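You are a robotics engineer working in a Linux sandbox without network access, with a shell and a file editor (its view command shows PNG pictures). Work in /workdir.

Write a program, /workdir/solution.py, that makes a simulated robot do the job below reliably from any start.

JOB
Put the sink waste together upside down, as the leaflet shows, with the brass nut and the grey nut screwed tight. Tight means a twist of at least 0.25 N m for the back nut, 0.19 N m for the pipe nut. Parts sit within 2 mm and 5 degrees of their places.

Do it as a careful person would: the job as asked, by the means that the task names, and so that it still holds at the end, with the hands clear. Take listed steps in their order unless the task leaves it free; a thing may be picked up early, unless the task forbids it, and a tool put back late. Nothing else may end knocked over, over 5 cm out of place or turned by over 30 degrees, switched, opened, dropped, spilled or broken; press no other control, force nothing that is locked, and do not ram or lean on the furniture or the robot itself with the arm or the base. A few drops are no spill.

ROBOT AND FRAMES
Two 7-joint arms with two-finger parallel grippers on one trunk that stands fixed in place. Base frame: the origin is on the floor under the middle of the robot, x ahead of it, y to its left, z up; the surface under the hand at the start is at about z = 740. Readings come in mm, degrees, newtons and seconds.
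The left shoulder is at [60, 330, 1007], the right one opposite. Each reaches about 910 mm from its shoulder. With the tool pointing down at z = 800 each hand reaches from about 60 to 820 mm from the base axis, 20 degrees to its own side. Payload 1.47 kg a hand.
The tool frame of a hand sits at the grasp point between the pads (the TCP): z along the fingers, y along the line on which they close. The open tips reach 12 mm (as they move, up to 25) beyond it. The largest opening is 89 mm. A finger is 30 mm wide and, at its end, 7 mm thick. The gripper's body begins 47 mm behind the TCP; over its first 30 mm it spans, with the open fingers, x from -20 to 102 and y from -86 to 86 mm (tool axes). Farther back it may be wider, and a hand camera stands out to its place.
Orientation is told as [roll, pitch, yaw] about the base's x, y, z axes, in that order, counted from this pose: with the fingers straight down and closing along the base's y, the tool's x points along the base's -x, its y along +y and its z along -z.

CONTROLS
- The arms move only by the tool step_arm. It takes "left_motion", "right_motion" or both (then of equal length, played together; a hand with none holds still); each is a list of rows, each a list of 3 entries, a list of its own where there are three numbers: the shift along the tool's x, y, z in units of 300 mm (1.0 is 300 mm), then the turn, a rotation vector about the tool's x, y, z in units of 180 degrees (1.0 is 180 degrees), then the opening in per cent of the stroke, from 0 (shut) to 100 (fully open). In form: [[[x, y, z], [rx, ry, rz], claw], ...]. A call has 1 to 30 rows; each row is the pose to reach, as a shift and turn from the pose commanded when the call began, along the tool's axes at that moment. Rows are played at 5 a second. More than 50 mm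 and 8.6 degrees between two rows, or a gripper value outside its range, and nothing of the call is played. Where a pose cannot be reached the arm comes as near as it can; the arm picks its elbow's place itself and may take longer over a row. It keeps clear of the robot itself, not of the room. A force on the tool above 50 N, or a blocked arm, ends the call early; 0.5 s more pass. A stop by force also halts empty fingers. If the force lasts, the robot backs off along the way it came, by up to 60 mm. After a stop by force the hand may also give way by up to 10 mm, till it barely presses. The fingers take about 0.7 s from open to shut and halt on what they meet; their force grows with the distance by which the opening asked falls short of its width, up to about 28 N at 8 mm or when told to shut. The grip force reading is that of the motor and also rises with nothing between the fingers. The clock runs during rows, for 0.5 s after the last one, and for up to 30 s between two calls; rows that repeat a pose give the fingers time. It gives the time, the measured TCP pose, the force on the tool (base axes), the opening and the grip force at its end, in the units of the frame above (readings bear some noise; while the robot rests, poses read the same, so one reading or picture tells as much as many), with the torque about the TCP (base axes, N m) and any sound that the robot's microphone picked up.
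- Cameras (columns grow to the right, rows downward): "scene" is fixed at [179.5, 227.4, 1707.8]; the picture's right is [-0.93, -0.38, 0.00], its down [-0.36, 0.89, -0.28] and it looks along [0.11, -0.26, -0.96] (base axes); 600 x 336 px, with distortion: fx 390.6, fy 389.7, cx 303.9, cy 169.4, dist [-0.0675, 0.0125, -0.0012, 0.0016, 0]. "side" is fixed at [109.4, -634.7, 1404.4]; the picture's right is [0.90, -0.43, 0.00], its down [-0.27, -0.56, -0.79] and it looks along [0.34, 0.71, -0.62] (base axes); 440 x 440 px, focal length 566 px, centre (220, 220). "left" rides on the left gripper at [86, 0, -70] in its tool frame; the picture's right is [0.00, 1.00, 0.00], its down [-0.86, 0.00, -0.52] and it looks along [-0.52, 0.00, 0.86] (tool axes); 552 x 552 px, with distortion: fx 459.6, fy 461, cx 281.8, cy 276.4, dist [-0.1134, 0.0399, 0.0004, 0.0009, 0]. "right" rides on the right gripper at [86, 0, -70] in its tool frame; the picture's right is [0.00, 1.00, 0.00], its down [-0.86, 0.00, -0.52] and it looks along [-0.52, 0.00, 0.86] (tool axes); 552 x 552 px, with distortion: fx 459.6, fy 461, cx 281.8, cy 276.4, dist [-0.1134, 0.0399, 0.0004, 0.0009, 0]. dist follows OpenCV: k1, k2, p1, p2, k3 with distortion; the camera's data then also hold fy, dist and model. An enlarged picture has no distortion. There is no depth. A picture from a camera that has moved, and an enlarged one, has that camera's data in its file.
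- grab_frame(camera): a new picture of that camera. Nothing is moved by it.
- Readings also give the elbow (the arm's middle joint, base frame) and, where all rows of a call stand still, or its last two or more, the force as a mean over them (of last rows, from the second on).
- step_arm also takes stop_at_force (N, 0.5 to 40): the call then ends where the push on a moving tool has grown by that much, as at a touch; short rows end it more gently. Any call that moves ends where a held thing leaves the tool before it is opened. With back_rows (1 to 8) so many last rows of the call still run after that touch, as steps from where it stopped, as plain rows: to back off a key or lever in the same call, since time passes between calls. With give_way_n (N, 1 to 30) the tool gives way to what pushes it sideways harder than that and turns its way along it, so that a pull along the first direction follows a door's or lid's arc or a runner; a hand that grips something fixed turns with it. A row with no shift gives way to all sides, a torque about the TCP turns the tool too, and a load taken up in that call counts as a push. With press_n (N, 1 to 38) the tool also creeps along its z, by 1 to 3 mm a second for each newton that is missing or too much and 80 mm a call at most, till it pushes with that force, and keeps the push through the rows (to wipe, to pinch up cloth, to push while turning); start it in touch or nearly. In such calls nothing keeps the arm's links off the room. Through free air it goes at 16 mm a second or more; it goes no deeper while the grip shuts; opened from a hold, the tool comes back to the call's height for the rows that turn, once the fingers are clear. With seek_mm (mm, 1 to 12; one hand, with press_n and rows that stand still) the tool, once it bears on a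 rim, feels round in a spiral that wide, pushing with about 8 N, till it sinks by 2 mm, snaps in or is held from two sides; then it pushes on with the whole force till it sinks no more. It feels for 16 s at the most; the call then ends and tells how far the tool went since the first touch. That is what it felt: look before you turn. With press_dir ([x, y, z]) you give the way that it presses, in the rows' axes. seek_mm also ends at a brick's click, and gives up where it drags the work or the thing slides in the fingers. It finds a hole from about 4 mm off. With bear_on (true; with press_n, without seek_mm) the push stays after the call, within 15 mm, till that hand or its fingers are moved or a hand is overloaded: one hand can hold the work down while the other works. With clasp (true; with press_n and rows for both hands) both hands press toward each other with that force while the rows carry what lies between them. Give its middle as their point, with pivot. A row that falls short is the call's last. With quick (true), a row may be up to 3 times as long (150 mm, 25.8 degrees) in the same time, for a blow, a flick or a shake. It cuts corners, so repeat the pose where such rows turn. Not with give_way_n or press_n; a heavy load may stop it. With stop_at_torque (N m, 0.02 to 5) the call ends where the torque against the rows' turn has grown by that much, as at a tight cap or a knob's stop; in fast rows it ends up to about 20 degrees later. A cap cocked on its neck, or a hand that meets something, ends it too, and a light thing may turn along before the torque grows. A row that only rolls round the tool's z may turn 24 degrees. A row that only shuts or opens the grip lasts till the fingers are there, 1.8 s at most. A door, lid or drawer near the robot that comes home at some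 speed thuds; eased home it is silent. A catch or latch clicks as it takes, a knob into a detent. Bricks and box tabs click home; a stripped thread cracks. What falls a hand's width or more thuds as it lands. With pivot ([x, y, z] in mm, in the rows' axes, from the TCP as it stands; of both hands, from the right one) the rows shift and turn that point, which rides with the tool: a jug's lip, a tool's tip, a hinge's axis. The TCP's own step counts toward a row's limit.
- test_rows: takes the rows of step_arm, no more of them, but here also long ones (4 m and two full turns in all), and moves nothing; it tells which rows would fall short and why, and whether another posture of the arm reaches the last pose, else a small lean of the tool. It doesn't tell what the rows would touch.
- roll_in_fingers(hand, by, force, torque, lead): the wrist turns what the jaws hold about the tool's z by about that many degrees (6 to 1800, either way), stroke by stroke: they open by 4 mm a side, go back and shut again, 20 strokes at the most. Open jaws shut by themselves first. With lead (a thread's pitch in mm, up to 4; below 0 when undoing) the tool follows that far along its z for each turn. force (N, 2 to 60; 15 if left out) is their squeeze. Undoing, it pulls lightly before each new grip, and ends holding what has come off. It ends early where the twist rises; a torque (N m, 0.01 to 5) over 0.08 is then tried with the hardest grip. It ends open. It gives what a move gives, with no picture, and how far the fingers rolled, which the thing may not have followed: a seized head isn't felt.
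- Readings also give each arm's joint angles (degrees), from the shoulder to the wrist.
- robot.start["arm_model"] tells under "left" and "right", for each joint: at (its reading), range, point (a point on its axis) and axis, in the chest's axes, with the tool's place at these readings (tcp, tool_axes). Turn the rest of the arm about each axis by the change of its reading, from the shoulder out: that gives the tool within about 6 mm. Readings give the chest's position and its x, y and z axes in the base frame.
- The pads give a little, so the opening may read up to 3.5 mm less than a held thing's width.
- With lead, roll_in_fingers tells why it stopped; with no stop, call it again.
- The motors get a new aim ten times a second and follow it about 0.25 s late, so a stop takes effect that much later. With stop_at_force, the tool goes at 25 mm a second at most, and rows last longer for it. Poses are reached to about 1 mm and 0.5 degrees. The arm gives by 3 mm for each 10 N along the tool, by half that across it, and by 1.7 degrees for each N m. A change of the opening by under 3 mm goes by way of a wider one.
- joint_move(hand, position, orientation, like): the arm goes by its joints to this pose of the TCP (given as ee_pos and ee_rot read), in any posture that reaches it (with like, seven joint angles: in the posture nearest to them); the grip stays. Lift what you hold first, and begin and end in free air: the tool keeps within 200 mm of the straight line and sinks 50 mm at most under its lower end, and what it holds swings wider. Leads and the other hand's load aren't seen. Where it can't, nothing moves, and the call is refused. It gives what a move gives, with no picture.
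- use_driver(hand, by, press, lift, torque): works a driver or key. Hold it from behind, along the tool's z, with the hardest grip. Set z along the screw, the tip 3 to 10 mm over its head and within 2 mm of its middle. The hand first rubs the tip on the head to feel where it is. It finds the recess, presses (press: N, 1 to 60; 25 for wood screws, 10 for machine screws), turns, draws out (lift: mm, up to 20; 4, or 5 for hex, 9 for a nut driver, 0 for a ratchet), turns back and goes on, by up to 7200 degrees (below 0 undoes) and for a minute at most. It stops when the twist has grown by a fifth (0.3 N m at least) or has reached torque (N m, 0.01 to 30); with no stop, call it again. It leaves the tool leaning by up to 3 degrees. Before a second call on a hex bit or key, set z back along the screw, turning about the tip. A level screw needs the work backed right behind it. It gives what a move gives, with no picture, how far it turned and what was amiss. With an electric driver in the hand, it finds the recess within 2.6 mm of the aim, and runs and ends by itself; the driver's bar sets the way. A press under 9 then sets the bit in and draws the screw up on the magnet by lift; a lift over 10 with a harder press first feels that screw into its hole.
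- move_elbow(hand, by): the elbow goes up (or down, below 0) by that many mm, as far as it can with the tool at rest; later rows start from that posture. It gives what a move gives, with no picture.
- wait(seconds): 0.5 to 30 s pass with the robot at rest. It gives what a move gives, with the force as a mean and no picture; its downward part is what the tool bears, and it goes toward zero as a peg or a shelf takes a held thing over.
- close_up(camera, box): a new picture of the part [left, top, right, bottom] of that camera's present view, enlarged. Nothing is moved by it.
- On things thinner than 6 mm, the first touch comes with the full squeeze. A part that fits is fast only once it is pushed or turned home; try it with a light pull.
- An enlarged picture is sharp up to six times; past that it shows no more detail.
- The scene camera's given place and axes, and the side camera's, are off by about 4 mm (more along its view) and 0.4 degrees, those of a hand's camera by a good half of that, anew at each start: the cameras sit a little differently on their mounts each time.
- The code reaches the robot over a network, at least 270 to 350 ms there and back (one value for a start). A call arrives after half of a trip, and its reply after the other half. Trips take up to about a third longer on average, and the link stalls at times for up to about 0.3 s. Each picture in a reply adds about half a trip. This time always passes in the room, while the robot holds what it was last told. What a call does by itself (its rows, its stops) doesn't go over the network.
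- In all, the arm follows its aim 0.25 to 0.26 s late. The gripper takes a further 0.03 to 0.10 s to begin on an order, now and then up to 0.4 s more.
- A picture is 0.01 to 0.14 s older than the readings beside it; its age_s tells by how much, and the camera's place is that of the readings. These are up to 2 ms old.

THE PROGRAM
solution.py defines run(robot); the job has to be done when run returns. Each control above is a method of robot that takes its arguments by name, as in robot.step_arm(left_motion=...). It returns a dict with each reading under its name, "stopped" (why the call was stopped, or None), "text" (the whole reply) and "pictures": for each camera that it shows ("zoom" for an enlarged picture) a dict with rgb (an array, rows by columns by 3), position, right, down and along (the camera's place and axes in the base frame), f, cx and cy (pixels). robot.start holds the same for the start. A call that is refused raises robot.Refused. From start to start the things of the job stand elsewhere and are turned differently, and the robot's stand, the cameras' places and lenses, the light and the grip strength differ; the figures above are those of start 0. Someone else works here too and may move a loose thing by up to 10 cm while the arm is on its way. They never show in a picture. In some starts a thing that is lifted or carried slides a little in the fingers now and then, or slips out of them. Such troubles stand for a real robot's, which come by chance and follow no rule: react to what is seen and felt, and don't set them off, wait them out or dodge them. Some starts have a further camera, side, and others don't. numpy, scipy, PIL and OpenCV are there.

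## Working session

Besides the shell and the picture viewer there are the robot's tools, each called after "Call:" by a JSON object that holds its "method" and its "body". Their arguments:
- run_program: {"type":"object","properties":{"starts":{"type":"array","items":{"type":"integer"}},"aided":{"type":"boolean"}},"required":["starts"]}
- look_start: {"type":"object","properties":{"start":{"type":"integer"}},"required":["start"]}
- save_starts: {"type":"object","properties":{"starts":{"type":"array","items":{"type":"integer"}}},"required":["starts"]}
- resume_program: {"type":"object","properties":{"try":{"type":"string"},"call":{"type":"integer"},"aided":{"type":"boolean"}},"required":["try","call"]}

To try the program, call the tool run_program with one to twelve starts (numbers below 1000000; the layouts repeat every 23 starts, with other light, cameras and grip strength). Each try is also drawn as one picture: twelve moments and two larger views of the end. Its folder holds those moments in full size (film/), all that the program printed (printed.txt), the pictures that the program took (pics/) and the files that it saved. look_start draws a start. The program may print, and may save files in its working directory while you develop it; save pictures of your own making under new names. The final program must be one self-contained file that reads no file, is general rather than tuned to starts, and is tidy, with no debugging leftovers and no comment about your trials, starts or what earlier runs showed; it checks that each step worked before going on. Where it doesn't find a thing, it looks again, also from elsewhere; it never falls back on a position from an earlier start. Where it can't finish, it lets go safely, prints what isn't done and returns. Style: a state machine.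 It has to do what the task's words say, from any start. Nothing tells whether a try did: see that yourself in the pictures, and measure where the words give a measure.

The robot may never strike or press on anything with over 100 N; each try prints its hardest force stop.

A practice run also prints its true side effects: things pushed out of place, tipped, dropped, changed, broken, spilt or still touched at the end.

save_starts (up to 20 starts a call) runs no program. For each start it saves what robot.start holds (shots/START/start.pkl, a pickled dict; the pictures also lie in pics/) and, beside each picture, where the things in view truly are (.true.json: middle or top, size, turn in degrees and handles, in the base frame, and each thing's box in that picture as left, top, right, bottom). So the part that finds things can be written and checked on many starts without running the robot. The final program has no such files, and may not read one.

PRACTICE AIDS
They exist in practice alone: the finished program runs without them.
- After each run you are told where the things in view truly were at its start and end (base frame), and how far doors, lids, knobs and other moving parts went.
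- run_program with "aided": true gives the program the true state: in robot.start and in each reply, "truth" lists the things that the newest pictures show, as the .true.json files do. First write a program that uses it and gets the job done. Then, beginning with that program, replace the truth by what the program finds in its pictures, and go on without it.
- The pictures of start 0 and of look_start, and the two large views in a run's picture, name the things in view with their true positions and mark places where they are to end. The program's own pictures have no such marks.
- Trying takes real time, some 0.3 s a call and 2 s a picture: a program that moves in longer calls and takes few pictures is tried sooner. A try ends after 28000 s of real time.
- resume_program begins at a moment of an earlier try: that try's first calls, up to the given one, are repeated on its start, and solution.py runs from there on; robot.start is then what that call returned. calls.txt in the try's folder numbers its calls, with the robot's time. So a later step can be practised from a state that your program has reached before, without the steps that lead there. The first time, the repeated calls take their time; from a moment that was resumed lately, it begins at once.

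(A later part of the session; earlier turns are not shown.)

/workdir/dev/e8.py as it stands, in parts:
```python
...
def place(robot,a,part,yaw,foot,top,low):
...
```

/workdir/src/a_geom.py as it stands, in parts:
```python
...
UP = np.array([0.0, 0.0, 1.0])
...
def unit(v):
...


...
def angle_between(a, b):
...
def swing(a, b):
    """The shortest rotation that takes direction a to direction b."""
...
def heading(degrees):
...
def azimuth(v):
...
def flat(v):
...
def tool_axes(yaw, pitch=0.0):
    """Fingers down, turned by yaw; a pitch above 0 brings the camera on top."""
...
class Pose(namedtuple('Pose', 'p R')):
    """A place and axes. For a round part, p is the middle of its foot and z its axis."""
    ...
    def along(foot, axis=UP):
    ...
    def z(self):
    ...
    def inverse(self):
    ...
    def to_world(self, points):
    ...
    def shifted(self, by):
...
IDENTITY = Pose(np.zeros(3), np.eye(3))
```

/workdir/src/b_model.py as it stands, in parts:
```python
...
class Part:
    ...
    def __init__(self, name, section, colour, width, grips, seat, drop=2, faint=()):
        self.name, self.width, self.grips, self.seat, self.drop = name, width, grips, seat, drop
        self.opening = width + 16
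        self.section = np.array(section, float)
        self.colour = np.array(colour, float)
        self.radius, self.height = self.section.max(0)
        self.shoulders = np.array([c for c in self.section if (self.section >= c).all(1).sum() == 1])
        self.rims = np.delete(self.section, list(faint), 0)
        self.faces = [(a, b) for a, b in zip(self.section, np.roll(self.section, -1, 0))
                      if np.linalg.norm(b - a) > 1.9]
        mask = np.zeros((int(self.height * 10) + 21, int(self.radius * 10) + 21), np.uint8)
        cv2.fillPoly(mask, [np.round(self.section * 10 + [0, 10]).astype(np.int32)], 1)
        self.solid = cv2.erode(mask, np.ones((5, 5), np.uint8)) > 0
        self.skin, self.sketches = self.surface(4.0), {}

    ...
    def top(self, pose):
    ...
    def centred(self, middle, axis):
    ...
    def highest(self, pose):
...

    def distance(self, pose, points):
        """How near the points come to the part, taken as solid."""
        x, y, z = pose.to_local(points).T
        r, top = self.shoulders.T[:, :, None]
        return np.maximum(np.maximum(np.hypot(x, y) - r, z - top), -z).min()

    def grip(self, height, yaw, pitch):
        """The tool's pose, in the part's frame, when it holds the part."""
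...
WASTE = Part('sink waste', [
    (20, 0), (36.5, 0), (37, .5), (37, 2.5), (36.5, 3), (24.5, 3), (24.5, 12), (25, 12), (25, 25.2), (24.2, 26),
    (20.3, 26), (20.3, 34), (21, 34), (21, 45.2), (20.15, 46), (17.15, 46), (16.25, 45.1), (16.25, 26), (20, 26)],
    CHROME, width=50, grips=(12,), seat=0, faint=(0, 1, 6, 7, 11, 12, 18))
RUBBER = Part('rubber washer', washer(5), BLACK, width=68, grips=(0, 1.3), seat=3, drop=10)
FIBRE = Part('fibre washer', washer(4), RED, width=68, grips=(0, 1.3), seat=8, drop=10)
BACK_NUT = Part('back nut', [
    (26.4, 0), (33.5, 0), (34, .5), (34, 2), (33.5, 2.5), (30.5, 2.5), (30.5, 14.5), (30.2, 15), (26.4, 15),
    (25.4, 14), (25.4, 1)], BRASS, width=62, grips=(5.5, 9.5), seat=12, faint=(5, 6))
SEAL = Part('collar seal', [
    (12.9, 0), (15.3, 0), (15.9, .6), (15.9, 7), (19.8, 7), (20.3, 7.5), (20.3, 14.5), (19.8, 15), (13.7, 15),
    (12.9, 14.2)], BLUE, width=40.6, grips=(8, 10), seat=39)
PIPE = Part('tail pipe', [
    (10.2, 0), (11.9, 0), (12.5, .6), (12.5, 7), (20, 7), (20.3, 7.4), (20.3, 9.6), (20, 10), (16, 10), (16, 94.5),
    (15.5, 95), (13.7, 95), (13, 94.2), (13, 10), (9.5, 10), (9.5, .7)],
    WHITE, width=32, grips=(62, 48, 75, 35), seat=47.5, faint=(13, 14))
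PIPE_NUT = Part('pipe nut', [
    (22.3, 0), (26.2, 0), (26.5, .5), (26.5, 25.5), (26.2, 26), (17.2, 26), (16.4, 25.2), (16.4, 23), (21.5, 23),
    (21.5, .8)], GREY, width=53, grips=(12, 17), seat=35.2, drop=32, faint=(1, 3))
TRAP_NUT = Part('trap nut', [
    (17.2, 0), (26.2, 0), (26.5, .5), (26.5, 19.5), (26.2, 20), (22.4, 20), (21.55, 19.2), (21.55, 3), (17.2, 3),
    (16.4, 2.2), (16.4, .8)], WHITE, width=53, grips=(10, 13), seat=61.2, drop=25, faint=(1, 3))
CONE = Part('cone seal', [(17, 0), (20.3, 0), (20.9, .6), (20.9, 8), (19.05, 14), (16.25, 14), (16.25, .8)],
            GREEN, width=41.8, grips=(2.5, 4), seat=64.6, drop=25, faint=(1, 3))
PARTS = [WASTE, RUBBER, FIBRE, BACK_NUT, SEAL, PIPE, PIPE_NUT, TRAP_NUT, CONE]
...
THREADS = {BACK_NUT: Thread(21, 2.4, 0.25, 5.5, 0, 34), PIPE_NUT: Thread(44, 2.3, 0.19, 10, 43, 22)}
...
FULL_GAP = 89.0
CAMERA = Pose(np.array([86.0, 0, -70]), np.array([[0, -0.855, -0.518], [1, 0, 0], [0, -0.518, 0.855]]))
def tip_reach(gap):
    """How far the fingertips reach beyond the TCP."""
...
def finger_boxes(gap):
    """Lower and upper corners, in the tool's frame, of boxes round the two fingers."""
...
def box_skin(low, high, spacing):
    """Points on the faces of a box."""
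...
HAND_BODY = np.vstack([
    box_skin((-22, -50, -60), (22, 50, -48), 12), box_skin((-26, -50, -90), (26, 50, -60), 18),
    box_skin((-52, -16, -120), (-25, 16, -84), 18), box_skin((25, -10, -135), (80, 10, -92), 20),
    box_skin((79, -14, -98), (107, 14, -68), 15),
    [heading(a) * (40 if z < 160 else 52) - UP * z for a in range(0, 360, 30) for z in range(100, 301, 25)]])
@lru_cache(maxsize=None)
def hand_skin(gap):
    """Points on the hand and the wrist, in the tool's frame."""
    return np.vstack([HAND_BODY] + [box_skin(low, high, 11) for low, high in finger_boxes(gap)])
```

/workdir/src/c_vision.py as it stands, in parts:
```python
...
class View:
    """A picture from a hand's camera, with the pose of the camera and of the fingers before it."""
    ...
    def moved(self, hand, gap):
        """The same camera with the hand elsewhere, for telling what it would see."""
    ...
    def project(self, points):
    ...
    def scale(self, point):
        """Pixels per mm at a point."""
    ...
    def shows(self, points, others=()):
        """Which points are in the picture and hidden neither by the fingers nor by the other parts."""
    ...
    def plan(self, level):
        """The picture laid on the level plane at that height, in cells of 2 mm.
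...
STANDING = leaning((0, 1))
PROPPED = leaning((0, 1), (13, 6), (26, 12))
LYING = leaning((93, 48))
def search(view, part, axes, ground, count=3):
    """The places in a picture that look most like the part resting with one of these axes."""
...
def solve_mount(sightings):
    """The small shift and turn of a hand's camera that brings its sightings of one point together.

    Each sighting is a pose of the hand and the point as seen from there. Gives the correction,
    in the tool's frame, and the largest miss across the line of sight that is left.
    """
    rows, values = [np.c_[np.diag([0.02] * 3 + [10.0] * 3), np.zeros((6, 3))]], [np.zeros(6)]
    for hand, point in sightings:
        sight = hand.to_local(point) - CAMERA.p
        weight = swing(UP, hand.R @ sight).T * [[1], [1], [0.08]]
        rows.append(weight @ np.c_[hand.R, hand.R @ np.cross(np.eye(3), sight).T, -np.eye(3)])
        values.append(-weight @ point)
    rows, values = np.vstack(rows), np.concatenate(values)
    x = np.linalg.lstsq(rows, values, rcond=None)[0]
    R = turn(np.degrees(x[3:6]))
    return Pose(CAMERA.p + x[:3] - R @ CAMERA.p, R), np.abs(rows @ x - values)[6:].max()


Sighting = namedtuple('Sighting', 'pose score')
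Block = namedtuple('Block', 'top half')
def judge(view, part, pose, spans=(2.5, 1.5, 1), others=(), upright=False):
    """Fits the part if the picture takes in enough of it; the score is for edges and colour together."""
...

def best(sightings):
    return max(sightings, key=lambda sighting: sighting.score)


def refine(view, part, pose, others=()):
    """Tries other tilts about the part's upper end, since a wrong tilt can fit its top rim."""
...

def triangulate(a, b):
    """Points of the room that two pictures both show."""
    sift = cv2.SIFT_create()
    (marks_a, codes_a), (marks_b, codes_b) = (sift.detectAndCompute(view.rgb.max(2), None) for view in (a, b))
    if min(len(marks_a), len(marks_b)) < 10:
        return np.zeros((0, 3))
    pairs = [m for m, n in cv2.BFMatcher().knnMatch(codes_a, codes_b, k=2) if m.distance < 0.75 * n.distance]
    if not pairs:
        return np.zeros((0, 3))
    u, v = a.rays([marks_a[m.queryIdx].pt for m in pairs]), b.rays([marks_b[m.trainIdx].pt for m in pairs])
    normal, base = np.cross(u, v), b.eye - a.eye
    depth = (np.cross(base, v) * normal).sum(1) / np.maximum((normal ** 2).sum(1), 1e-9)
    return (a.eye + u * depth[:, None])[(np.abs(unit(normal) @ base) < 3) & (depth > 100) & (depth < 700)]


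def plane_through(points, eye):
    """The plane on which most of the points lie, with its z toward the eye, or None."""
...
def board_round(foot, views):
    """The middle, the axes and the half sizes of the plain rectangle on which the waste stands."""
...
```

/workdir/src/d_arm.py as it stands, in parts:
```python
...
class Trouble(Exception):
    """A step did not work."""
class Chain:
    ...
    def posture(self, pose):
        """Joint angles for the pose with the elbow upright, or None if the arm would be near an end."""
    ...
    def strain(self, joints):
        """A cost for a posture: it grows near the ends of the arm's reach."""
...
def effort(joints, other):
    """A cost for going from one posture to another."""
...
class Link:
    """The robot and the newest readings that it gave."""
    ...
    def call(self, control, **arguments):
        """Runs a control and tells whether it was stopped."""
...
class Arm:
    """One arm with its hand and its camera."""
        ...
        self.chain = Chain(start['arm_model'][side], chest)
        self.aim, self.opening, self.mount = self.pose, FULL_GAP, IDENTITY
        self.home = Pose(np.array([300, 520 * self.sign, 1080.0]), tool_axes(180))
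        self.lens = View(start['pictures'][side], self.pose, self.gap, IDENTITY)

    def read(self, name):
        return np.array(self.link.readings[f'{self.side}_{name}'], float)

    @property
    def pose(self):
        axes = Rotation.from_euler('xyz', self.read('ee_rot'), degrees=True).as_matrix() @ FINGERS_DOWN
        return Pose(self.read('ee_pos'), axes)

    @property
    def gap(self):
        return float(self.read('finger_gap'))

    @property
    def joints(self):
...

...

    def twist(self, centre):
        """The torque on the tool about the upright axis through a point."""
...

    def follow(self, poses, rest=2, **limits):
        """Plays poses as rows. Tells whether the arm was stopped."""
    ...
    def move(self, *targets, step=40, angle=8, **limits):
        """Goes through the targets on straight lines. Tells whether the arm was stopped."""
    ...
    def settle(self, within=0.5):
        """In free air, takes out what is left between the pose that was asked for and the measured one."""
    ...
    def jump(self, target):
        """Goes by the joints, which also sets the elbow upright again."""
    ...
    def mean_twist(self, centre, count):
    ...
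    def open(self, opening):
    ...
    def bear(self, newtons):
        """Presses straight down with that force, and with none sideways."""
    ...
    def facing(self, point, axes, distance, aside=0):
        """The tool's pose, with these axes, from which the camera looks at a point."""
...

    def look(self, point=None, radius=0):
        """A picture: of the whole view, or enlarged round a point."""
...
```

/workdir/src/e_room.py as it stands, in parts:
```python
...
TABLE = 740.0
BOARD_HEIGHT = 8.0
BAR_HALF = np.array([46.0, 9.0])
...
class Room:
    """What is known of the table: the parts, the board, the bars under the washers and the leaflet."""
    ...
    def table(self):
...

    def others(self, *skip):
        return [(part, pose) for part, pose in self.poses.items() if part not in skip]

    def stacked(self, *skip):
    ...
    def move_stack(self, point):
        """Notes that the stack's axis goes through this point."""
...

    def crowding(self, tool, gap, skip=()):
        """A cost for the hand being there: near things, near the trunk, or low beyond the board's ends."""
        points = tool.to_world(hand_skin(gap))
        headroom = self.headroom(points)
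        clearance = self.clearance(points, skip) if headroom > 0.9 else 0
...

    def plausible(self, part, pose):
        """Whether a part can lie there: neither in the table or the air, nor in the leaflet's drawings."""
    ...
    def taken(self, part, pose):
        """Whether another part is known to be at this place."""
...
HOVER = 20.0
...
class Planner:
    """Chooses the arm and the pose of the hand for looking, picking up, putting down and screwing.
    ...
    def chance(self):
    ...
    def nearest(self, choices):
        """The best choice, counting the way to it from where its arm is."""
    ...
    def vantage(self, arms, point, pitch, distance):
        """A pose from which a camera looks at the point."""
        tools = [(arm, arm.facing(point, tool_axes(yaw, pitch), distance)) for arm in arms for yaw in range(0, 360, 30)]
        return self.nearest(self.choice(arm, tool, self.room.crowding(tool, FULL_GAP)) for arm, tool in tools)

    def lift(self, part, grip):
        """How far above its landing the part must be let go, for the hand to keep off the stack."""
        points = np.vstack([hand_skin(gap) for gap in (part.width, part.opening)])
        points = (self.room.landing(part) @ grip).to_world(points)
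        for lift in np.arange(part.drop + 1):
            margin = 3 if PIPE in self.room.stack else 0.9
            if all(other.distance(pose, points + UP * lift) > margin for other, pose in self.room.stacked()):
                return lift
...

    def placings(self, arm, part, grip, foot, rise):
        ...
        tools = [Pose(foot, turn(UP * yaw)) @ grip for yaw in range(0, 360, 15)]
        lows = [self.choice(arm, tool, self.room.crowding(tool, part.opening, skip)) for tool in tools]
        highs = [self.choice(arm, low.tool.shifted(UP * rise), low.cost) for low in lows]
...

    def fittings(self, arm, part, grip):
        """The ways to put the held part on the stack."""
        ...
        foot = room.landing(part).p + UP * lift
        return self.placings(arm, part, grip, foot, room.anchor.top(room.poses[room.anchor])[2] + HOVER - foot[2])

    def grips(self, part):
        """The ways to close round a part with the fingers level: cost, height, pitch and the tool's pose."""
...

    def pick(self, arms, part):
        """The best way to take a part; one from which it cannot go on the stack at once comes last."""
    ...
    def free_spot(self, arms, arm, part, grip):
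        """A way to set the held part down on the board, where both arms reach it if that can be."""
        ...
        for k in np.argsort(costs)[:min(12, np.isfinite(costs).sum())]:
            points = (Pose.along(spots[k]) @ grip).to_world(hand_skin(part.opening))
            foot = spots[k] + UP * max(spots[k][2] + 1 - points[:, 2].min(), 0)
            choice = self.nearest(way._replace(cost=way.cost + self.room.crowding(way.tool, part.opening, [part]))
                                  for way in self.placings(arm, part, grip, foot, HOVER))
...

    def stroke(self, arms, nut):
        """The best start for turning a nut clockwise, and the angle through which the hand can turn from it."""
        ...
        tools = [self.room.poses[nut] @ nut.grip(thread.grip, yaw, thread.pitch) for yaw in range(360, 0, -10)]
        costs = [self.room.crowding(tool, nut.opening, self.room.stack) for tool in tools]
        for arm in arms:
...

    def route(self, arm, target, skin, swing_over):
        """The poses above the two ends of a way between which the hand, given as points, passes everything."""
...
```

```bash
cd /workdir; python - <<'E'
s=open('src/b_model.py').read()
s=s.replace('''def hand_skin(gap):
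    """Points on the hand and the wrist, in the tool's frame."""
    return np.vstack([HAND_BODY] + [box_skin(low, high, 11) for low, high in finger_boxes(gap)])''','''def hand_skin(*gaps):
    """Points on the wrist and the hand, with the fingers at each of the gaps, in the tool's frame."""
    return np.vstack([HAND_BODY] + [box_skin(low, high, 11) for gap in gaps for low, high in finger_boxes(gap)])''')
s=s.replace('''        self.opening = width + 16
''','''        self.opening = width + 16
        self.gaps = width, self.opening
''')
s=s.replace('''    def distance(self, pose, points):''','''    def points(self, pose):
        return pose.to_world(self.skin[0])

    def distance(self, pose, points):''')
open('src/b_model.py','w').write(s)

s=open('src/e_room.py').read()
s=s.replace("def crowding(self, tool, gap, skip=()):","def crowding(self, tool, gaps=(FULL_GAP,), skip=()):").replace("points = tool.to_world(hand_skin(gap))\n        headroom","points = tool.to_world(hand_skin(*gaps))\n        headroom")
s=s.replace("self.room.crowding(tool, FULL_GAP)","self.room.crowding(tool)")
s=s.replace('''        points = np.vstack([hand_skin(gap) for gap in (part.width, part.opening)])
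        points = (self.room.landing(part) @ grip).to_world(points)
        for lift in np.arange(part.drop + 1):
            margin = 3 if PIPE in self.room.stack else 0.9
''','''        points = (self.room.landing(part) @ grip).to_world(hand_skin(*part.gaps))
        margin = 3 if PIPE in self.room.stack else 0.9
        for lift in range(part.drop + 1):
''')
s=s.replace("crowding(tool, part.opening,","crowding(tool, part.gaps,").replace("crowding(way.tool, part.opening,","crowding(way.tool, part.gaps,").replace("crowding(tool, nut.opening,","crowding(tool, nut.gaps,")
s=s.replace("(Pose.along(spots[k]) @ grip).to_world(hand_skin(part.opening))","(Pose.along(spots[k]) @ grip).to_world(hand_skin(*part.gaps))")
s=s.replace('''    def others(self, *skip):''','''    @property
    def mouth(self):
        return self.anchor.top(self.poses[self.anchor])

    def others(self, *skip):''')
s=s.replace("room.anchor.top(room.poses[room.anchor])[2]","room.mouth[2]")
open('src/e_room.py','w').write(s)

s=open('src/d_arm.py').read()
old=s[s.index('    def look(self, point=None'):]
s=s.replace(old,'''    def look(self, points=None, margin=12):
        """A picture: of the whole view, or enlarged round the points."""
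        if points is None:
            picture = self.link.robot.grab_frame(camera=self.side)['pictures'][self.side]
        else:
            lens = self.lens.moved(self.pose, self.gap)
            size, pixels = np.array(lens.rgb.shape[1::-1]) - 1, lens.project(points)
            half = min(np.ptp(pixels, axis=0).max() / 2 + margin * lens.scale(points[0]), size.min() / 2)
            middle = np.clip((pixels.min(0) + pixels.max(0)) / 2, half, size - half)
            box = [int(edge) for edge in np.r_[middle - half, middle + half]]
            picture = self.link.robot.close_up(camera=self.side, box=box)['pictures']['zoom']
        return View(picture, self.pose, self.gap, self.mount)
''')
s=s.replace('''    def twist(self, centre):''','''    @property
    def lag(self):
        """In free air: what to add to a pose, in its own frame, so that the hand really takes it."""
        return self.pose.inverse() @ self.aim

    def twist(self, centre):''')
open('src/d_arm.py','w').write(s)

s=open('src/c_vision.py').read()
s=s.replace('''def best(sightings):
    return max(sightings, key=lambda sighting: sighting.score)
''','''def best(sightings):
    return max(sightings, key=lambda sighting: sighting.score, default=Sighting(None, 0.0))
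''')
s=s.replace('''def triangulate(a, b):''','''def best_of(view, part, poses, others=()):
    """The best fit that can be had from these rough poses."""
    tries = sorted((judge(view, part, pose, (4, 2.5), others) for pose in poses), key=lambda sighting: -sighting.score)
    return best(refine(view, part, sighting.pose, others) for sighting in tries[:3] if sighting.score > 0.1)


def triangulate(a, b):''')
open('src/c_vision.py','w').write(s)
E
cat > src/f_job.py <<'E'


# ---------------------------------------------------------------- the job

LIKELY, SEEN, CLEARLY_SEEN = 0.25, 0.35, 0.55
CAMERA_DOWN = 31
MOST_SETBACKS = 10
CALIBRATION_VIEWS = ((20, 0, 205, 50), (65, 0, 300, -90), (110, 31, 230, 0), (155, -14, 250, 0), (200, 0, 205, -50),
                     (245, 0, 300, 90))


class Job:
    """The state machine. A state does its step, checks it and returns the next state, or raises Trouble."""

    def __init__(self, robot):
        self.link = Link(robot)
        self.arms = [Arm(self.link, side) for side in ('left', 'right')]
        self.room = Room()
        self.plan = Planner(self.room)
        self.arm = None             # the arm at work; the other one is at home
        self.part = None            # the part being worked on
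        self.grip = None            # the tool's pose in that part's frame, while it is held
        self.tool = None            # where the hand is to go next
        self.sweep = 0              # how far it can turn a nut from there
        self.last_seen = {}
        self.calibrated, self.tight = [], []
        self.setbacks = self.looks = 0
        self.inspected = False

    def run(self):
        state = self.clear_view
        while state:
            try:
                state = state()
            except Trouble as trouble:
                print('Setback:', trouble)
                self.setbacks += 1
                self.looks, self.plan.doubt = 0, min(self.setbacks - 0.5, 4)
                state = self.recover if self.setbacks <= MOST_SETBACKS else self.give_up

    # ---- shared moves and looks

    def travel(self, arm, target, opening=None):
        """Brings the hand, with what it holds, over everything to the target."""
        if self.arm and self.arm is not arm:
            self.travel(self.arm, self.arm.home)
        self.arm, joints = arm, arm and arm.chain.posture(target)
        if joints is None:
            raise Trouble('no arm reaches the place')
        skin = hand_skin(round(arm.gap), opening or round(arm.gap))
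        if self.grip:
            skin = np.vstack([skin, self.part.points(self.grip.inverse())])
        far = effort(joints, arm.joints) > (0.5 if self.grip else 0.27)
        start, end = self.plan.route(arm, target, skin, far)
        stopped = start.p[2] > arm.aim.p[2] + 1 and arm.move(start, step=25, rest=0)
        if opening and not stopped and opening != arm.opening:
            arm.open(opening)
        if far and not stopped:
            arm.jump(end)
        low = np.clip(self.room.ceiling + 5 - target.to_world(skin)[:, 2].min(), 0, end.p[2] - target.p[2])
        if stopped or arm.move(end, target.shifted(UP * low), step=30) or (low and arm.move(target, stop_at_force=10)):
            raise Trouble(f'the {arm.side} hand was stopped on its way')
        arm.settle(2)

    def stand_over(self, point, pitch, distance, arms=None):
        choice = self.plan.vantage(arms or self.arms, point, pitch, distance)
        self.travel(choice.arm, choice.tool, FULL_GAP)

    def stations(self, middle):
        """Goes from one place to the next round a point, and gives a picture from above at each."""
        for x, y in ((-70, 170), (70, 170), (70, 0), (-70, 0), (-70, -170), (70, -170)):
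            point = middle + [x, y, 0] + self.plan.doubt * self.plan.dice.uniform(-15, 15, 3) * [1, 1, 0]
            self.stand_over(point, CAMERA_DOWN, 330, sorted(self.arms, key=lambda arm: arm is not self.arm))
            yield self.arm.look()

    def spot(self, view, part, axes):
        """Sightings of a loose part in a whole picture, each confirmed in an enlarged one."""
        room = self.room
        for pose in search(view, part, axes, room.table + BOARD_HEIGHT):
            rough = best_of(view, part, [pose], room.others(part))
            if rough.score > LIKELY and room.plausible(part, rough.pose) and not room.taken(part, rough.pose):
                sighting = refine(self.arm.look(part.points(rough.pose)), part, rough.pose, room.others(part))
                if sighting.score > SEEN and room.plausible(part, sighting.pose):
                    yield sighting

    def note(self, part, pose):
        upright = angle_between(pose.z, UP) < 4
        self.room.poses[part] = self.last_seen[part] = part.centred(part.middle(pose), UP) if upright else pose

    def lower(self, target, force, step):
        """Goes over the target and down to it. Gives how far short a touch has ended that, or None."""
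        arm, lag = self.arm, self.arm.lag
        aim = target @ lag
        if arm.move(Pose(np.r_[aim.p[:2], arm.aim.p[2]], aim.R), step=15):
            raise Trouble(f'the {arm.side} hand was stopped on its way')
        return arm.pose.p[2] - target.p[2] if arm.move(aim, step=step, stop_at_force=force) else None

    def holds(self, part):
        return -4.5 < self.arm.gap - part.width < 3

    def shut_on(self, part):
        self.arm.open(0)
        if not self.holds(part):
            raise Trouble(f'the fingers did not close on the {part.name}')

    # ---- getting to know the table

    def clear_view(self):
        for arm in self.arms:
            self.travel(arm, arm.home)
        return self.choose

    def choose(self):
        room = self.room
        loose = [part for part in room.stack if part in THREADS and part not in self.tight]
        missing = [part for part in PARTS if part not in room.stack]
        if WASTE not in room.poses:
            return self.find_waste
        if len(self.calibrated) < len(self.arms):
            return self.calibrate
        if not room.leaflet:
            return self.find_leaflet
        if not room.board:
            return self.survey
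        if not loose + missing:
            return self.finish if self.inspected else self.inspect
        self.part = (loose + missing)[0]
        if loose:
            return self.reach_nut
        return self.approach if self.part in room.poses else self.find_part

    def find_waste(self):
        for view in self.stations(np.array([470, 0, TABLE])):
            sighting = best(self.spot(view, WASTE, STANDING))
            if sighting.score:
                self.note(WASTE, sighting.pose)
                return self.choose
        raise Trouble('the sink waste is not to be seen')

    def calibrate(self):
        """Finds how a hand's camera sits on its mount, from views of the waste from all round."""
        arm = next(arm for arm in self.arms[::-1] if arm not in self.calibrated)
        pose, sightings = self.room.poses[WASTE], []
        for yaw, pitch, distance, aside in CALIBRATION_VIEWS:
            for yaw, pitch in ((yaw, pitch), (yaw + 15, pitch), (yaw - 15, pitch), (yaw, pitch - 15), (yaw, pitch + 15)):
                tool = arm.facing(WASTE.middle(pose), tool_axes(yaw * arm.sign, pitch), distance, aside)
                if arm.chain.strain(arm.chain.posture(tool)) < 5:
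                    self.travel(arm, tool)
                    view = arm.look(WASTE.points(pose))
                    sighting = best_of(view, WASTE, [pose] + search(view, WASTE, STANDING, pose.p[2], 2))
                    if sighting.score > SEEN:
                        sightings.append((view.hand, WASTE.middle(sighting.pose)))
                    break
        mount, middle, miss = solve_mount(sightings) if len(sightings) > 2 else (None, None, np.inf)
        if miss > 0.8:
            del self.room.poses[WASTE]
            raise Trouble(f'the views of the waste from the {arm.side} camera do not agree')
        arm.mount = mount
        self.calibrated.append(arm)
        self.note(WASTE, WASTE.centred(middle, UP))
        return self.choose

    def find_leaflet(self):
        """Measures the plane of the leaflet, which stands close behind the parts."""
        foot = self.room.foot
        tools = [Pose(foot + [-10, 0, 212], tool_axes(yaw, -22)) for yaw in (-15, 0, 15)]
        choice, views = self.plan.nearest(self.plan.choice(arm, tool, 0) for arm in self.arms for tool in tools), []
        for aside in (-55, 55):
            self.travel(choice.arm, choice.tool.shifted([0, aside, 0]))
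            self.link.call('wait', seconds=0.5)
            views.append(self.arm.look())
        points = triangulate(*views)
        points = points[(points[:, 2] > foot[2] + 22) & (np.linalg.norm(points - foot, axis=1) > 120)]
        plane = plane_through(points, views[0].eye)
        if not plane or plane.z[2] > 0.85:
            raise Trouble('the leaflet is not to be seen')
        self.room.leaflet = plane
        return self.choose

    def survey(self):
        room, views, sightings = self.room, [], {part: [] for part in PARTS[1:]}
        for view in self.stations(room.foot):
            views.append(view)
            for part, found in sightings.items():
                if best(found).score < CLEARLY_SEEN:
                    found += self.spot(view, part, PROPPED)
                if best(found).score < CLEARLY_SEEN and part is PIPE:
                    found += self.spot(view, part, LYING)
        ranked = sorted(((part, one) for part, found in sightings.items() for one in found), key=lambda x: -x[1].score)
        for part, sighting in ranked:
            if part not in room.poses and not room.taken(part, sighting.pose):
                self.note(part, sighting.pose)
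        room.board = board_round(room.foot, views)
        if not room.board:
            raise Trouble('the board is not to be seen')
        room.bars = [Block(Pose(pose.p, room.board.top.R), BAR_HALF) for part, pose in room.others()
                     if part in (RUBBER, FIBRE) and pose.p[2] > room.foot[2] + 4]
        self.setbacks, self.plan.doubt = 0, 0
        return self.choose

    def find_part(self):
        """Looks for a part that is not where it was: first near there, then all over the table."""
        part, room = self.part, self.room

        def views():
            if part in self.last_seen:
                self.stand_over(np.r_[self.last_seen[part].p[:2], room.table], CAMERA_DOWN, 330)
                yield self.arm.look()
            yield from self.stations(room.foot)

        for view in views():
            sighting = best(one for axes in ([PROPPED, LYING] if part is PIPE else [PROPPED])
                            for one in self.spot(view, part, axes))
            if sighting.score:
                self.note(part, sighting.pose)
                return self.choose
        raise Trouble(f'the {part.name} is not to be seen')

    # ---- putting a part on

    def approach(self):
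        """Brings the open hand over the part and looks whether it still lies as planned."""
        part, room = self.part, self.room
        choice, planned = self.plan.pick(self.arms, part), room.poses[part]
        if choice.cost == np.inf:
            del room.poses[part]
            raise Trouble(f'there is no room to take the {part.name}')
        rise = part.highest(planned) + 22 - choice.tool.to_world(hand_skin(part.opening))[:, 2].min()
        self.travel(choice.arm, choice.tool.shifted(UP * rise), part.opening)
        sighting = refine(self.arm.look(part.points(planned)), part, planned, room.others(part))
        if sighting.score < SEEN:
            del room.poses[part]
            raise Trouble(f'the {part.name} is not where it was')
        self.note(part, sighting.pose)
        pose = room.poses[part]
        self.tool = Pose(pose.p, swing(planned.z, pose.z) @ planned.R) @ planned.inverse() @ choice.tool
        changed = np.linalg.norm(part.middle(pose) - part.middle(planned)) > 5 or angle_between(pose.z, planned.z) > 6
        if changed or room.crowding(self.tool, part.gaps, [part]) > choice.cost + 3:
            return self.look_again(self.approach)
        return self.grasp

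    def look_again(self, state):
        self.looks += 1
        if self.looks > 4:
            raise Trouble(f'the views of the {self.part.name} do not agree')
        return state

    def grasp(self):
        arm, part = self.arm, self.part
        short = self.lower(self.tool, force=6, step=5)
        if short is not None:
            if short > 2.5:
                raise Trouble(f'the hand met something over the {part.name}')
            arm.move(arm.aim.shifted(UP * 0.8))
        self.shut_on(part)
        self.grip, self.looks = self.room.poses.pop(part).inverse() @ arm.pose, 0
        return self.align

    def align(self):
        """Holds the part over the stack and measures the two against each other in one picture."""
        arm, part, room, anchor = self.arm, self.part, self.room, self.room.anchor
        choice = self.plan.nearest(self.plan.fittings(arm, part, self.grip))
        if choice.cost == np.inf:
            return self.set_down
        self.travel(arm, self.plan.hover(choice, part, self.grip))
        expected = arm.pose @ self.grip.inverse()
        view = arm.look(np.vstack([part.points(expected), anchor.points(room.poses[anchor])]), margin=8)
        held = self.see_held(view, expected)
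        self.grip = held.inverse() @ view.hand
        sighting = refine(view, anchor, room.poses[anchor], room.stacked(anchor) + [(part, held)])
        if sighting.score < SEEN:
            return self.find_stack
        shift = anchor.top(sighting.pose) - room.mouth
        room.move_stack(room.mouth + shift)
        if max(np.linalg.norm(shift), np.linalg.norm(held.p - expected.p), angle_between(held.z, UP)) > 5:
            return self.look_again(self.align)
        self.tool = Pose(room.mouth + UP * shift[2], swing(held.z, UP) @ held.R) @ self.grip
        return self.insert

    def see_held(self, view, expected):
        """The pose of the part in the fingers, where it may have slid or swung."""
        part = self.part
        sighting = refine(view, part, expected)
        if sighting.score < CLEARLY_SEEN:
            touch = view.hand.to_world(UP * (tip_reach(part.width) - 5))
            poses = [expected.turned(view.hand.R[:, 1] * angle, touch).shifted(view.hand.R @ [x, 0, z])
                     for angle in (0, -14, 14, -28, 28) for x in (-7, 0, 7) for z in (-6, 0, 6, 12)]
            sighting = best([sighting, best_of(view, part, poses)])
        if sighting.score < SEEN:
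            raise Trouble(f'the {part.name} is not to be seen in the fingers')
        return Pose(sighting.pose.p, swing(expected.z, sighting.pose.z) @ expected.R)

    def insert(self):
        arm, part, room = self.arm, self.part, self.room
        lift = min(self.plan.lift(part, self.grip), part.drop)
        nudge = heading(137 * self.setbacks) * np.clip(self.setbacks - 1, 0, 3) * 0.5
        target = self.tool.shifted(nudge - UP * (room.mouth[2] - room.landing(part).p[2] - lift))
        overshoot = 0 if lift > 2 else 2.5 + lift
        short = self.lower(target.shifted(-UP * overshoot), force=7, step=2)
        if not self.holds(part):
            raise Trouble(f'the {part.name} has left the fingers')
        if (short or 0) - overshoot > (2.5 if overshoot else 6):
            raise Trouble(f'the {part.name} stuck {short - overshoot:.0f} mm above its place')
        self.let_go()
        return self.check

    def let_go(self):
        self.note(self.part, self.arm.pose @ self.grip.inverse())
        self.grip = None
        self.arm.open(self.part.opening)

    def check(self):
        """Looks whether the part has come down to its place."""
        part, room = self.part, self.room
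        landing = room.landing(part)
        self.stand_over(part.middle(landing), 0, 230 if PIPE in room.stack + [part] else 190, [self.arm])
        view = self.arm.look(part.points(landing), margin=25)
        rises = np.arange(0, room.mouth[2] - landing.p[2] + 5, 5)
        sighting = best_of(view, part, [landing.shifted(UP * rise) for rise in rises], room.stacked())
        if sighting.score < SEEN:
            del room.poses[part]
            raise Trouble(f'the {part.name} is not on the stack')
        off = part.middle(sighting.pose) - part.middle(landing)
        if np.linalg.norm(flat(off)) > 5 or abs(off[2]) > 3.5 or angle_between(sighting.pose.z, UP) > 6:
            self.note(part, sighting.pose)
            raise Trouble(f'the {part.name} does not sit in its place')
        room.poses[part] = landing
        room.stack.append(part)
        return self.advance()

    def advance(self):
        self.setbacks = self.looks = self.plan.doubt = 0
        return self.choose

    def set_down(self):
        """Stands the held part on the board, to take it anew."""
        choice = self.plan.free_spot(self.arms, self.arm, self.part, self.grip)
        self.travel(choice.arm, choice.tool and choice.tool.shifted(UP * HOVER))
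        self.lower(choice.tool.shifted(-UP * 4), force=5, step=3)
        self.let_go()
        return self.look_again(self.choose)

    def find_stack(self):
        raise Trouble('the stack is not where it was')

    # ---- screwing a nut on

    def reach_nut(self):
        """Brings the open hand round the nut, at the start of a stroke."""
        nut, room = self.part, self.room
        choice, self.sweep = self.plan.stroke(self.arms, nut)
        self.travel(choice.arm, choice.tool and choice.tool.shifted(UP * 45), nut.opening)
        planned = room.poses[nut]
        sighting = refine(self.arm.look(nut.points(planned)), nut, planned, room.stacked(nut))
        if sighting.score < SEEN:
            return self.find_stack
        room.move_stack(nut.middle(sighting.pose))
        height = np.clip(sighting.pose.p[2] - room.foot[2], nut.seat, THREADS[nut].start)
        room.poses[nut] = Pose.along(room.foot + UP * height)
        self.tool = choice.tool.shifted(room.poses[nut].p - planned.p)
        if (self.lower(self.tool, force=6, step=5) or 0) > 2.5:
            raise Trouble(f'the hand met something over the {nut.name}')
        return self.screw

    def turn_nut(self, angle, step, **limits):
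        """Turns the held nut clockwise, following its thread. Tells whether the arm was stopped."""
        arm, nut, room = self.arm, self.part, self.room
        before, feed = arm.pose, -UP * THREADS[nut].lead / 360
        stopped = arm.follow([arm.aim.turned(-UP * a, room.foot).shifted(feed * a)
                              for a in np.linspace(0, angle, int(angle / step) + 1)[1:]], **limits)
        turned = (azimuth(before.R[:, 1]) - azimuth(arm.pose.R[:, 1]) + 30) % 360 - 30
        sunk = min(-feed[2] * turned, room.poses[nut].p[2] - room.foot[2] - nut.seat)
        room.poses[nut], self.tool = room.poses[nut].shifted(-UP * sunk), self.tool.shifted(-UP * sunk)
        return stopped

    def swing_back(self):
        """Lets go of the nut and takes the open hand back to the start of the stroke."""
        arm = self.arm
        arm.bear(0)
        arm.open(self.part.opening)
        turned = (azimuth(self.tool.R[:, 1]) - azimuth(arm.aim.R[:, 1]) + 30) % 360 - 30
        if arm.follow([self.tool.turned(-UP * a, self.room.foot) for a in np.linspace(turned, 0, int(turned / 7.5) + 2)]):
            raise Trouble(f'the hand met something beside the {self.part.name}')
        arm.settle(1)

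    def screw(self):
        for _ in range(8):
            self.shut_on(self.part)
            self.arm.bear(14)
            stopped = self.turn_nut(self.sweep, 7.5, stop_at_torque=0.1)
            self.swing_back()
            if stopped:
                return self.tighten
        return self.look_again(self.reach_nut)

    def tighten(self):
        """Presses the stack on the board and turns the nut until the wrist feels the twist that is asked for."""
        arm, nut, centre = self.arm, self.part, self.room.foot
        thread, twist = THREADS[nut], 0
        zero = arm.mean_twist(centre, 6)
        self.shut_on(nut)
        arm.bear(min(thread.press, 0.8 * arm.read('grasp_force')) if thread.pitch else thread.press)
        for _ in range(12):
            if self.turn_nut(3, 1):
                raise Trouble(f'the hand was stopped at the {nut.name}')
            twist = max(twist, arm.mean_twist(centre, 6) - zero)
            if twist > 1.4 * thread.twist:
                break
        self.swing_back()
        if twist < 0.5 * thread.twist:
            return self.look_again(self.screw)
        if twist < thread.twist + 0.03:
            raise Trouble(f'the {nut.name} took a twist of only {twist:.2f} N m')
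        return self.check_nut

    def check_nut(self):
        nut, room = self.part, self.room
        seated = Pose.along(room.foot + UP * nut.seat)
        self.stand_over(nut.middle(seated), 0, 230 if PIPE in room.stack else 190, [self.arm])
        sighting = best_of(self.arm.look(nut.points(seated), margin=20), nut, [seated, room.landing(nut)], room.stacked(nut))
        if sighting.score < SEEN or sighting.pose.p[2] > seated.p[2] + 2.5:
            raise Trouble(f'the {nut.name} is not down on its seat')
        room.poses[nut] = seated
        room.move_stack(nut.middle(sighting.pose))
        self.tight.append(nut)
        return self.advance()

    # ---- the end, and troubles

    def inspect(self):
        self.inspected = True
        return self.choose

    def finish(self):
        self.travel(self.arm, self.arm.home)
        print('The sink waste is put together, and both nuts are tight.')

    def recover(self):
        """Gets the hand clear, and goes on from what is then the case."""
        arm = self.arm
        if self.grip and self.holds(self.part):
            return self.align if self.setbacks % 4 else self.set_down
        if self.grip:
            self.last_seen[self.part], self.grip = arm.pose @ self.grip.inverse(), None
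        if arm.opening == 0:
            arm.open(self.part.opening)
        return self.choose

    def give_up(self):
        print('Not done:', [part.name for part in PARTS if part not in self.room.stack])


def run(robot):
    Job(robot).run()
E
python - <<'E'
s=open('/workdir/src/c_vision.py').read()
s=s.replace('''    in the tool's frame, and the largest miss across the line of sight that is left.''','''    in the tool's frame, the point, and the largest miss across the line of sight that is left.''')
s=s.replace("@ CAMERA.p, R), np.abs(rows","@ CAMERA.p, R), x[6:], np.abs(rows")
open('/workdir/src/c_vision.py','w').write(s)
s=open('/workdir/src/e_room.py').read()
s=s.replace('''    def grips(self, part):''','''    def hover(self, fitting, part, grip):
        """A pose over the stack from which the camera sees the stack's mouth past the held part."""
        room, arm = self.room, fitting.arm
        above = fitting.tool.shifted(UP * (room.mouth[2] + HOVER - (fitting.tool @ grip.inverse()).p[2]))
        rim = room.mouth + np.array([heading(a) * 17 for a in range(0, 360, 15)])
        back = unit(flat(room.mouth - above.to_world(CAMERA.p)))

        def cost(shift):
            tool = above.shifted(shift)
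            hidden = 1 - arm.lens.moved(tool, part.width).shows(rim, [(part, tool @ grip.inverse())]).mean()
            return 10 * max(hidden, 0.2) + np.linalg.norm(shift) / 20 + room.crowding(tool, part.gaps, room.stack) + self.chance()

        return above.shifted(min((back * out + UP * up for out in (-15, 0, 15, 30, 45) for up in (0, 20, 40)), key=cost))

    def grips(self, part):''')
open('/workdir/src/e_room.py','w').write(s)
E
cat > dev/p1.py <<'E'
import glob,pickle,time,sys
sys.path.insert(0,'/workdir/dev')
exec(''.join(open(f).read() for f in sorted(glob.glob('/workdir/src/[a-f]_*.py'))))
np.set_printoptions(precision=1,suppress=True,linewidth=200)
from multiprocessing import Pool
def load(s): return pickle.load(open(glob.glob(f'/workdir/runs/01[67]_start{s}/data.pkl')[0],'rb'))
def mk(e,mount=IDENTITY): return View(e['pic'],Pose(*e['pose']),float(e['gap']),mount)
def one(s):
    data,T=load(s); out=f'== {s} layout {s%23}\n'
    room=Room(); mounts={}
    W=WASTE.centred(np.array(T['sink waste']['centre'],float),UP)
    for side in ('left','right'):
        S=[]
        for k in range(6):
            v=mk(data[f'cal_{side}{k}_zoom']); g=best_of(v,WASTE,[W.shifted(np.array([2,-3,2]))]+search(v,WASTE,STANDING,748,2))
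            if g.score>SEEN: S.append((v.hand,WASTE.middle(g.pose)))
        mounts[side],mid,miss=solve_mount(S); out+=f'{side} n{len(S)} miss {miss:.2f} err {mid-WASTE.middle(W)}\n'
    room.poses[WASTE]=WASTE.centred(mid,UP)
    views=[mk(data[f'leaf{k}'],mounts['left']) for k in (0,1)]
    P=triangulate(*views); P=P[(P[:,2]>770)&(np.linalg.norm(P-room.foot,axis=1)>120)]
    room.leaflet=plane_through(P,views[0].eye)
    views=[mk(data[f'{n}_{side}'],mounts[side]) for n in ('survey','high') for side in mounts]
    room.board=board_round(room.foot,views); out+=f'board {room.board.top.p-room.foot} {azimuth(room.board.top.R[:,0]):.1f} {room.board.half}\n'
    t0=time.time()
    for part in [RUBBER,FIBRE,BACK_NUT,SEAL,TRAP_NUT,PIPE_NUT,CONE,PIPE]:
        C=[]
        for v in views:
            for axes in ([PROPPED,LYING] if part is PIPE else [PROPPED]):
                for pose in search(v,part,axes,748):
                    g=best_of(v,part,[pose],room.others(part))
                    if g.score>LIKELY and room.plausible(part,g.pose) and not room.taken(part,g.pose): C.append(g)
        c=np.array(T[part.name]['centre']) if part.name in T else np.zeros(3)
        good=[g for g in C if np.linalg.norm(part.middle(g.pose)-c)<12]; g=best(good)
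        if g.score: room.poses[part]=g.pose
        out+=f"  {part.name:14s} good {[round(float(g.score),2) for g in good]} bad {[round(float(g.score),2) for g in C if np.linalg.norm(part.middle(g.pose)-c)>=12]}"+(f" err {part.middle(g.pose)-c} tilt {angle_between(g.pose.z,UP):.0f}/{T[part.name].get('tilt')}" if g.score else ' MISSING')+'\n'
    out+=f'time {time.time()-t0:.1f}'
    return s,out,({p.name:tuple(q) for p,q in room.poses.items()},(tuple(room.board.top),room.board.half),room.leaflet and tuple(room.leaflet))
if __name__=='__main__':
    R={}
    for s,out,r in Pool(2).imap(one,range(46,69)): print(out,flush=True); R[s%23]=r
    pickle.dump(R,open('/workdir/dev/rooms.pkl','wb'))
E
export OMP_NUM_THREADS=1; time python dev/p1.py > /tmp/p1.txt; head -c 9000 /tmp/p1.txt
```

```text
Still running in the background as job /tmp/bash_jobs.1000/a545961f6fc6 (pid 4046).
```

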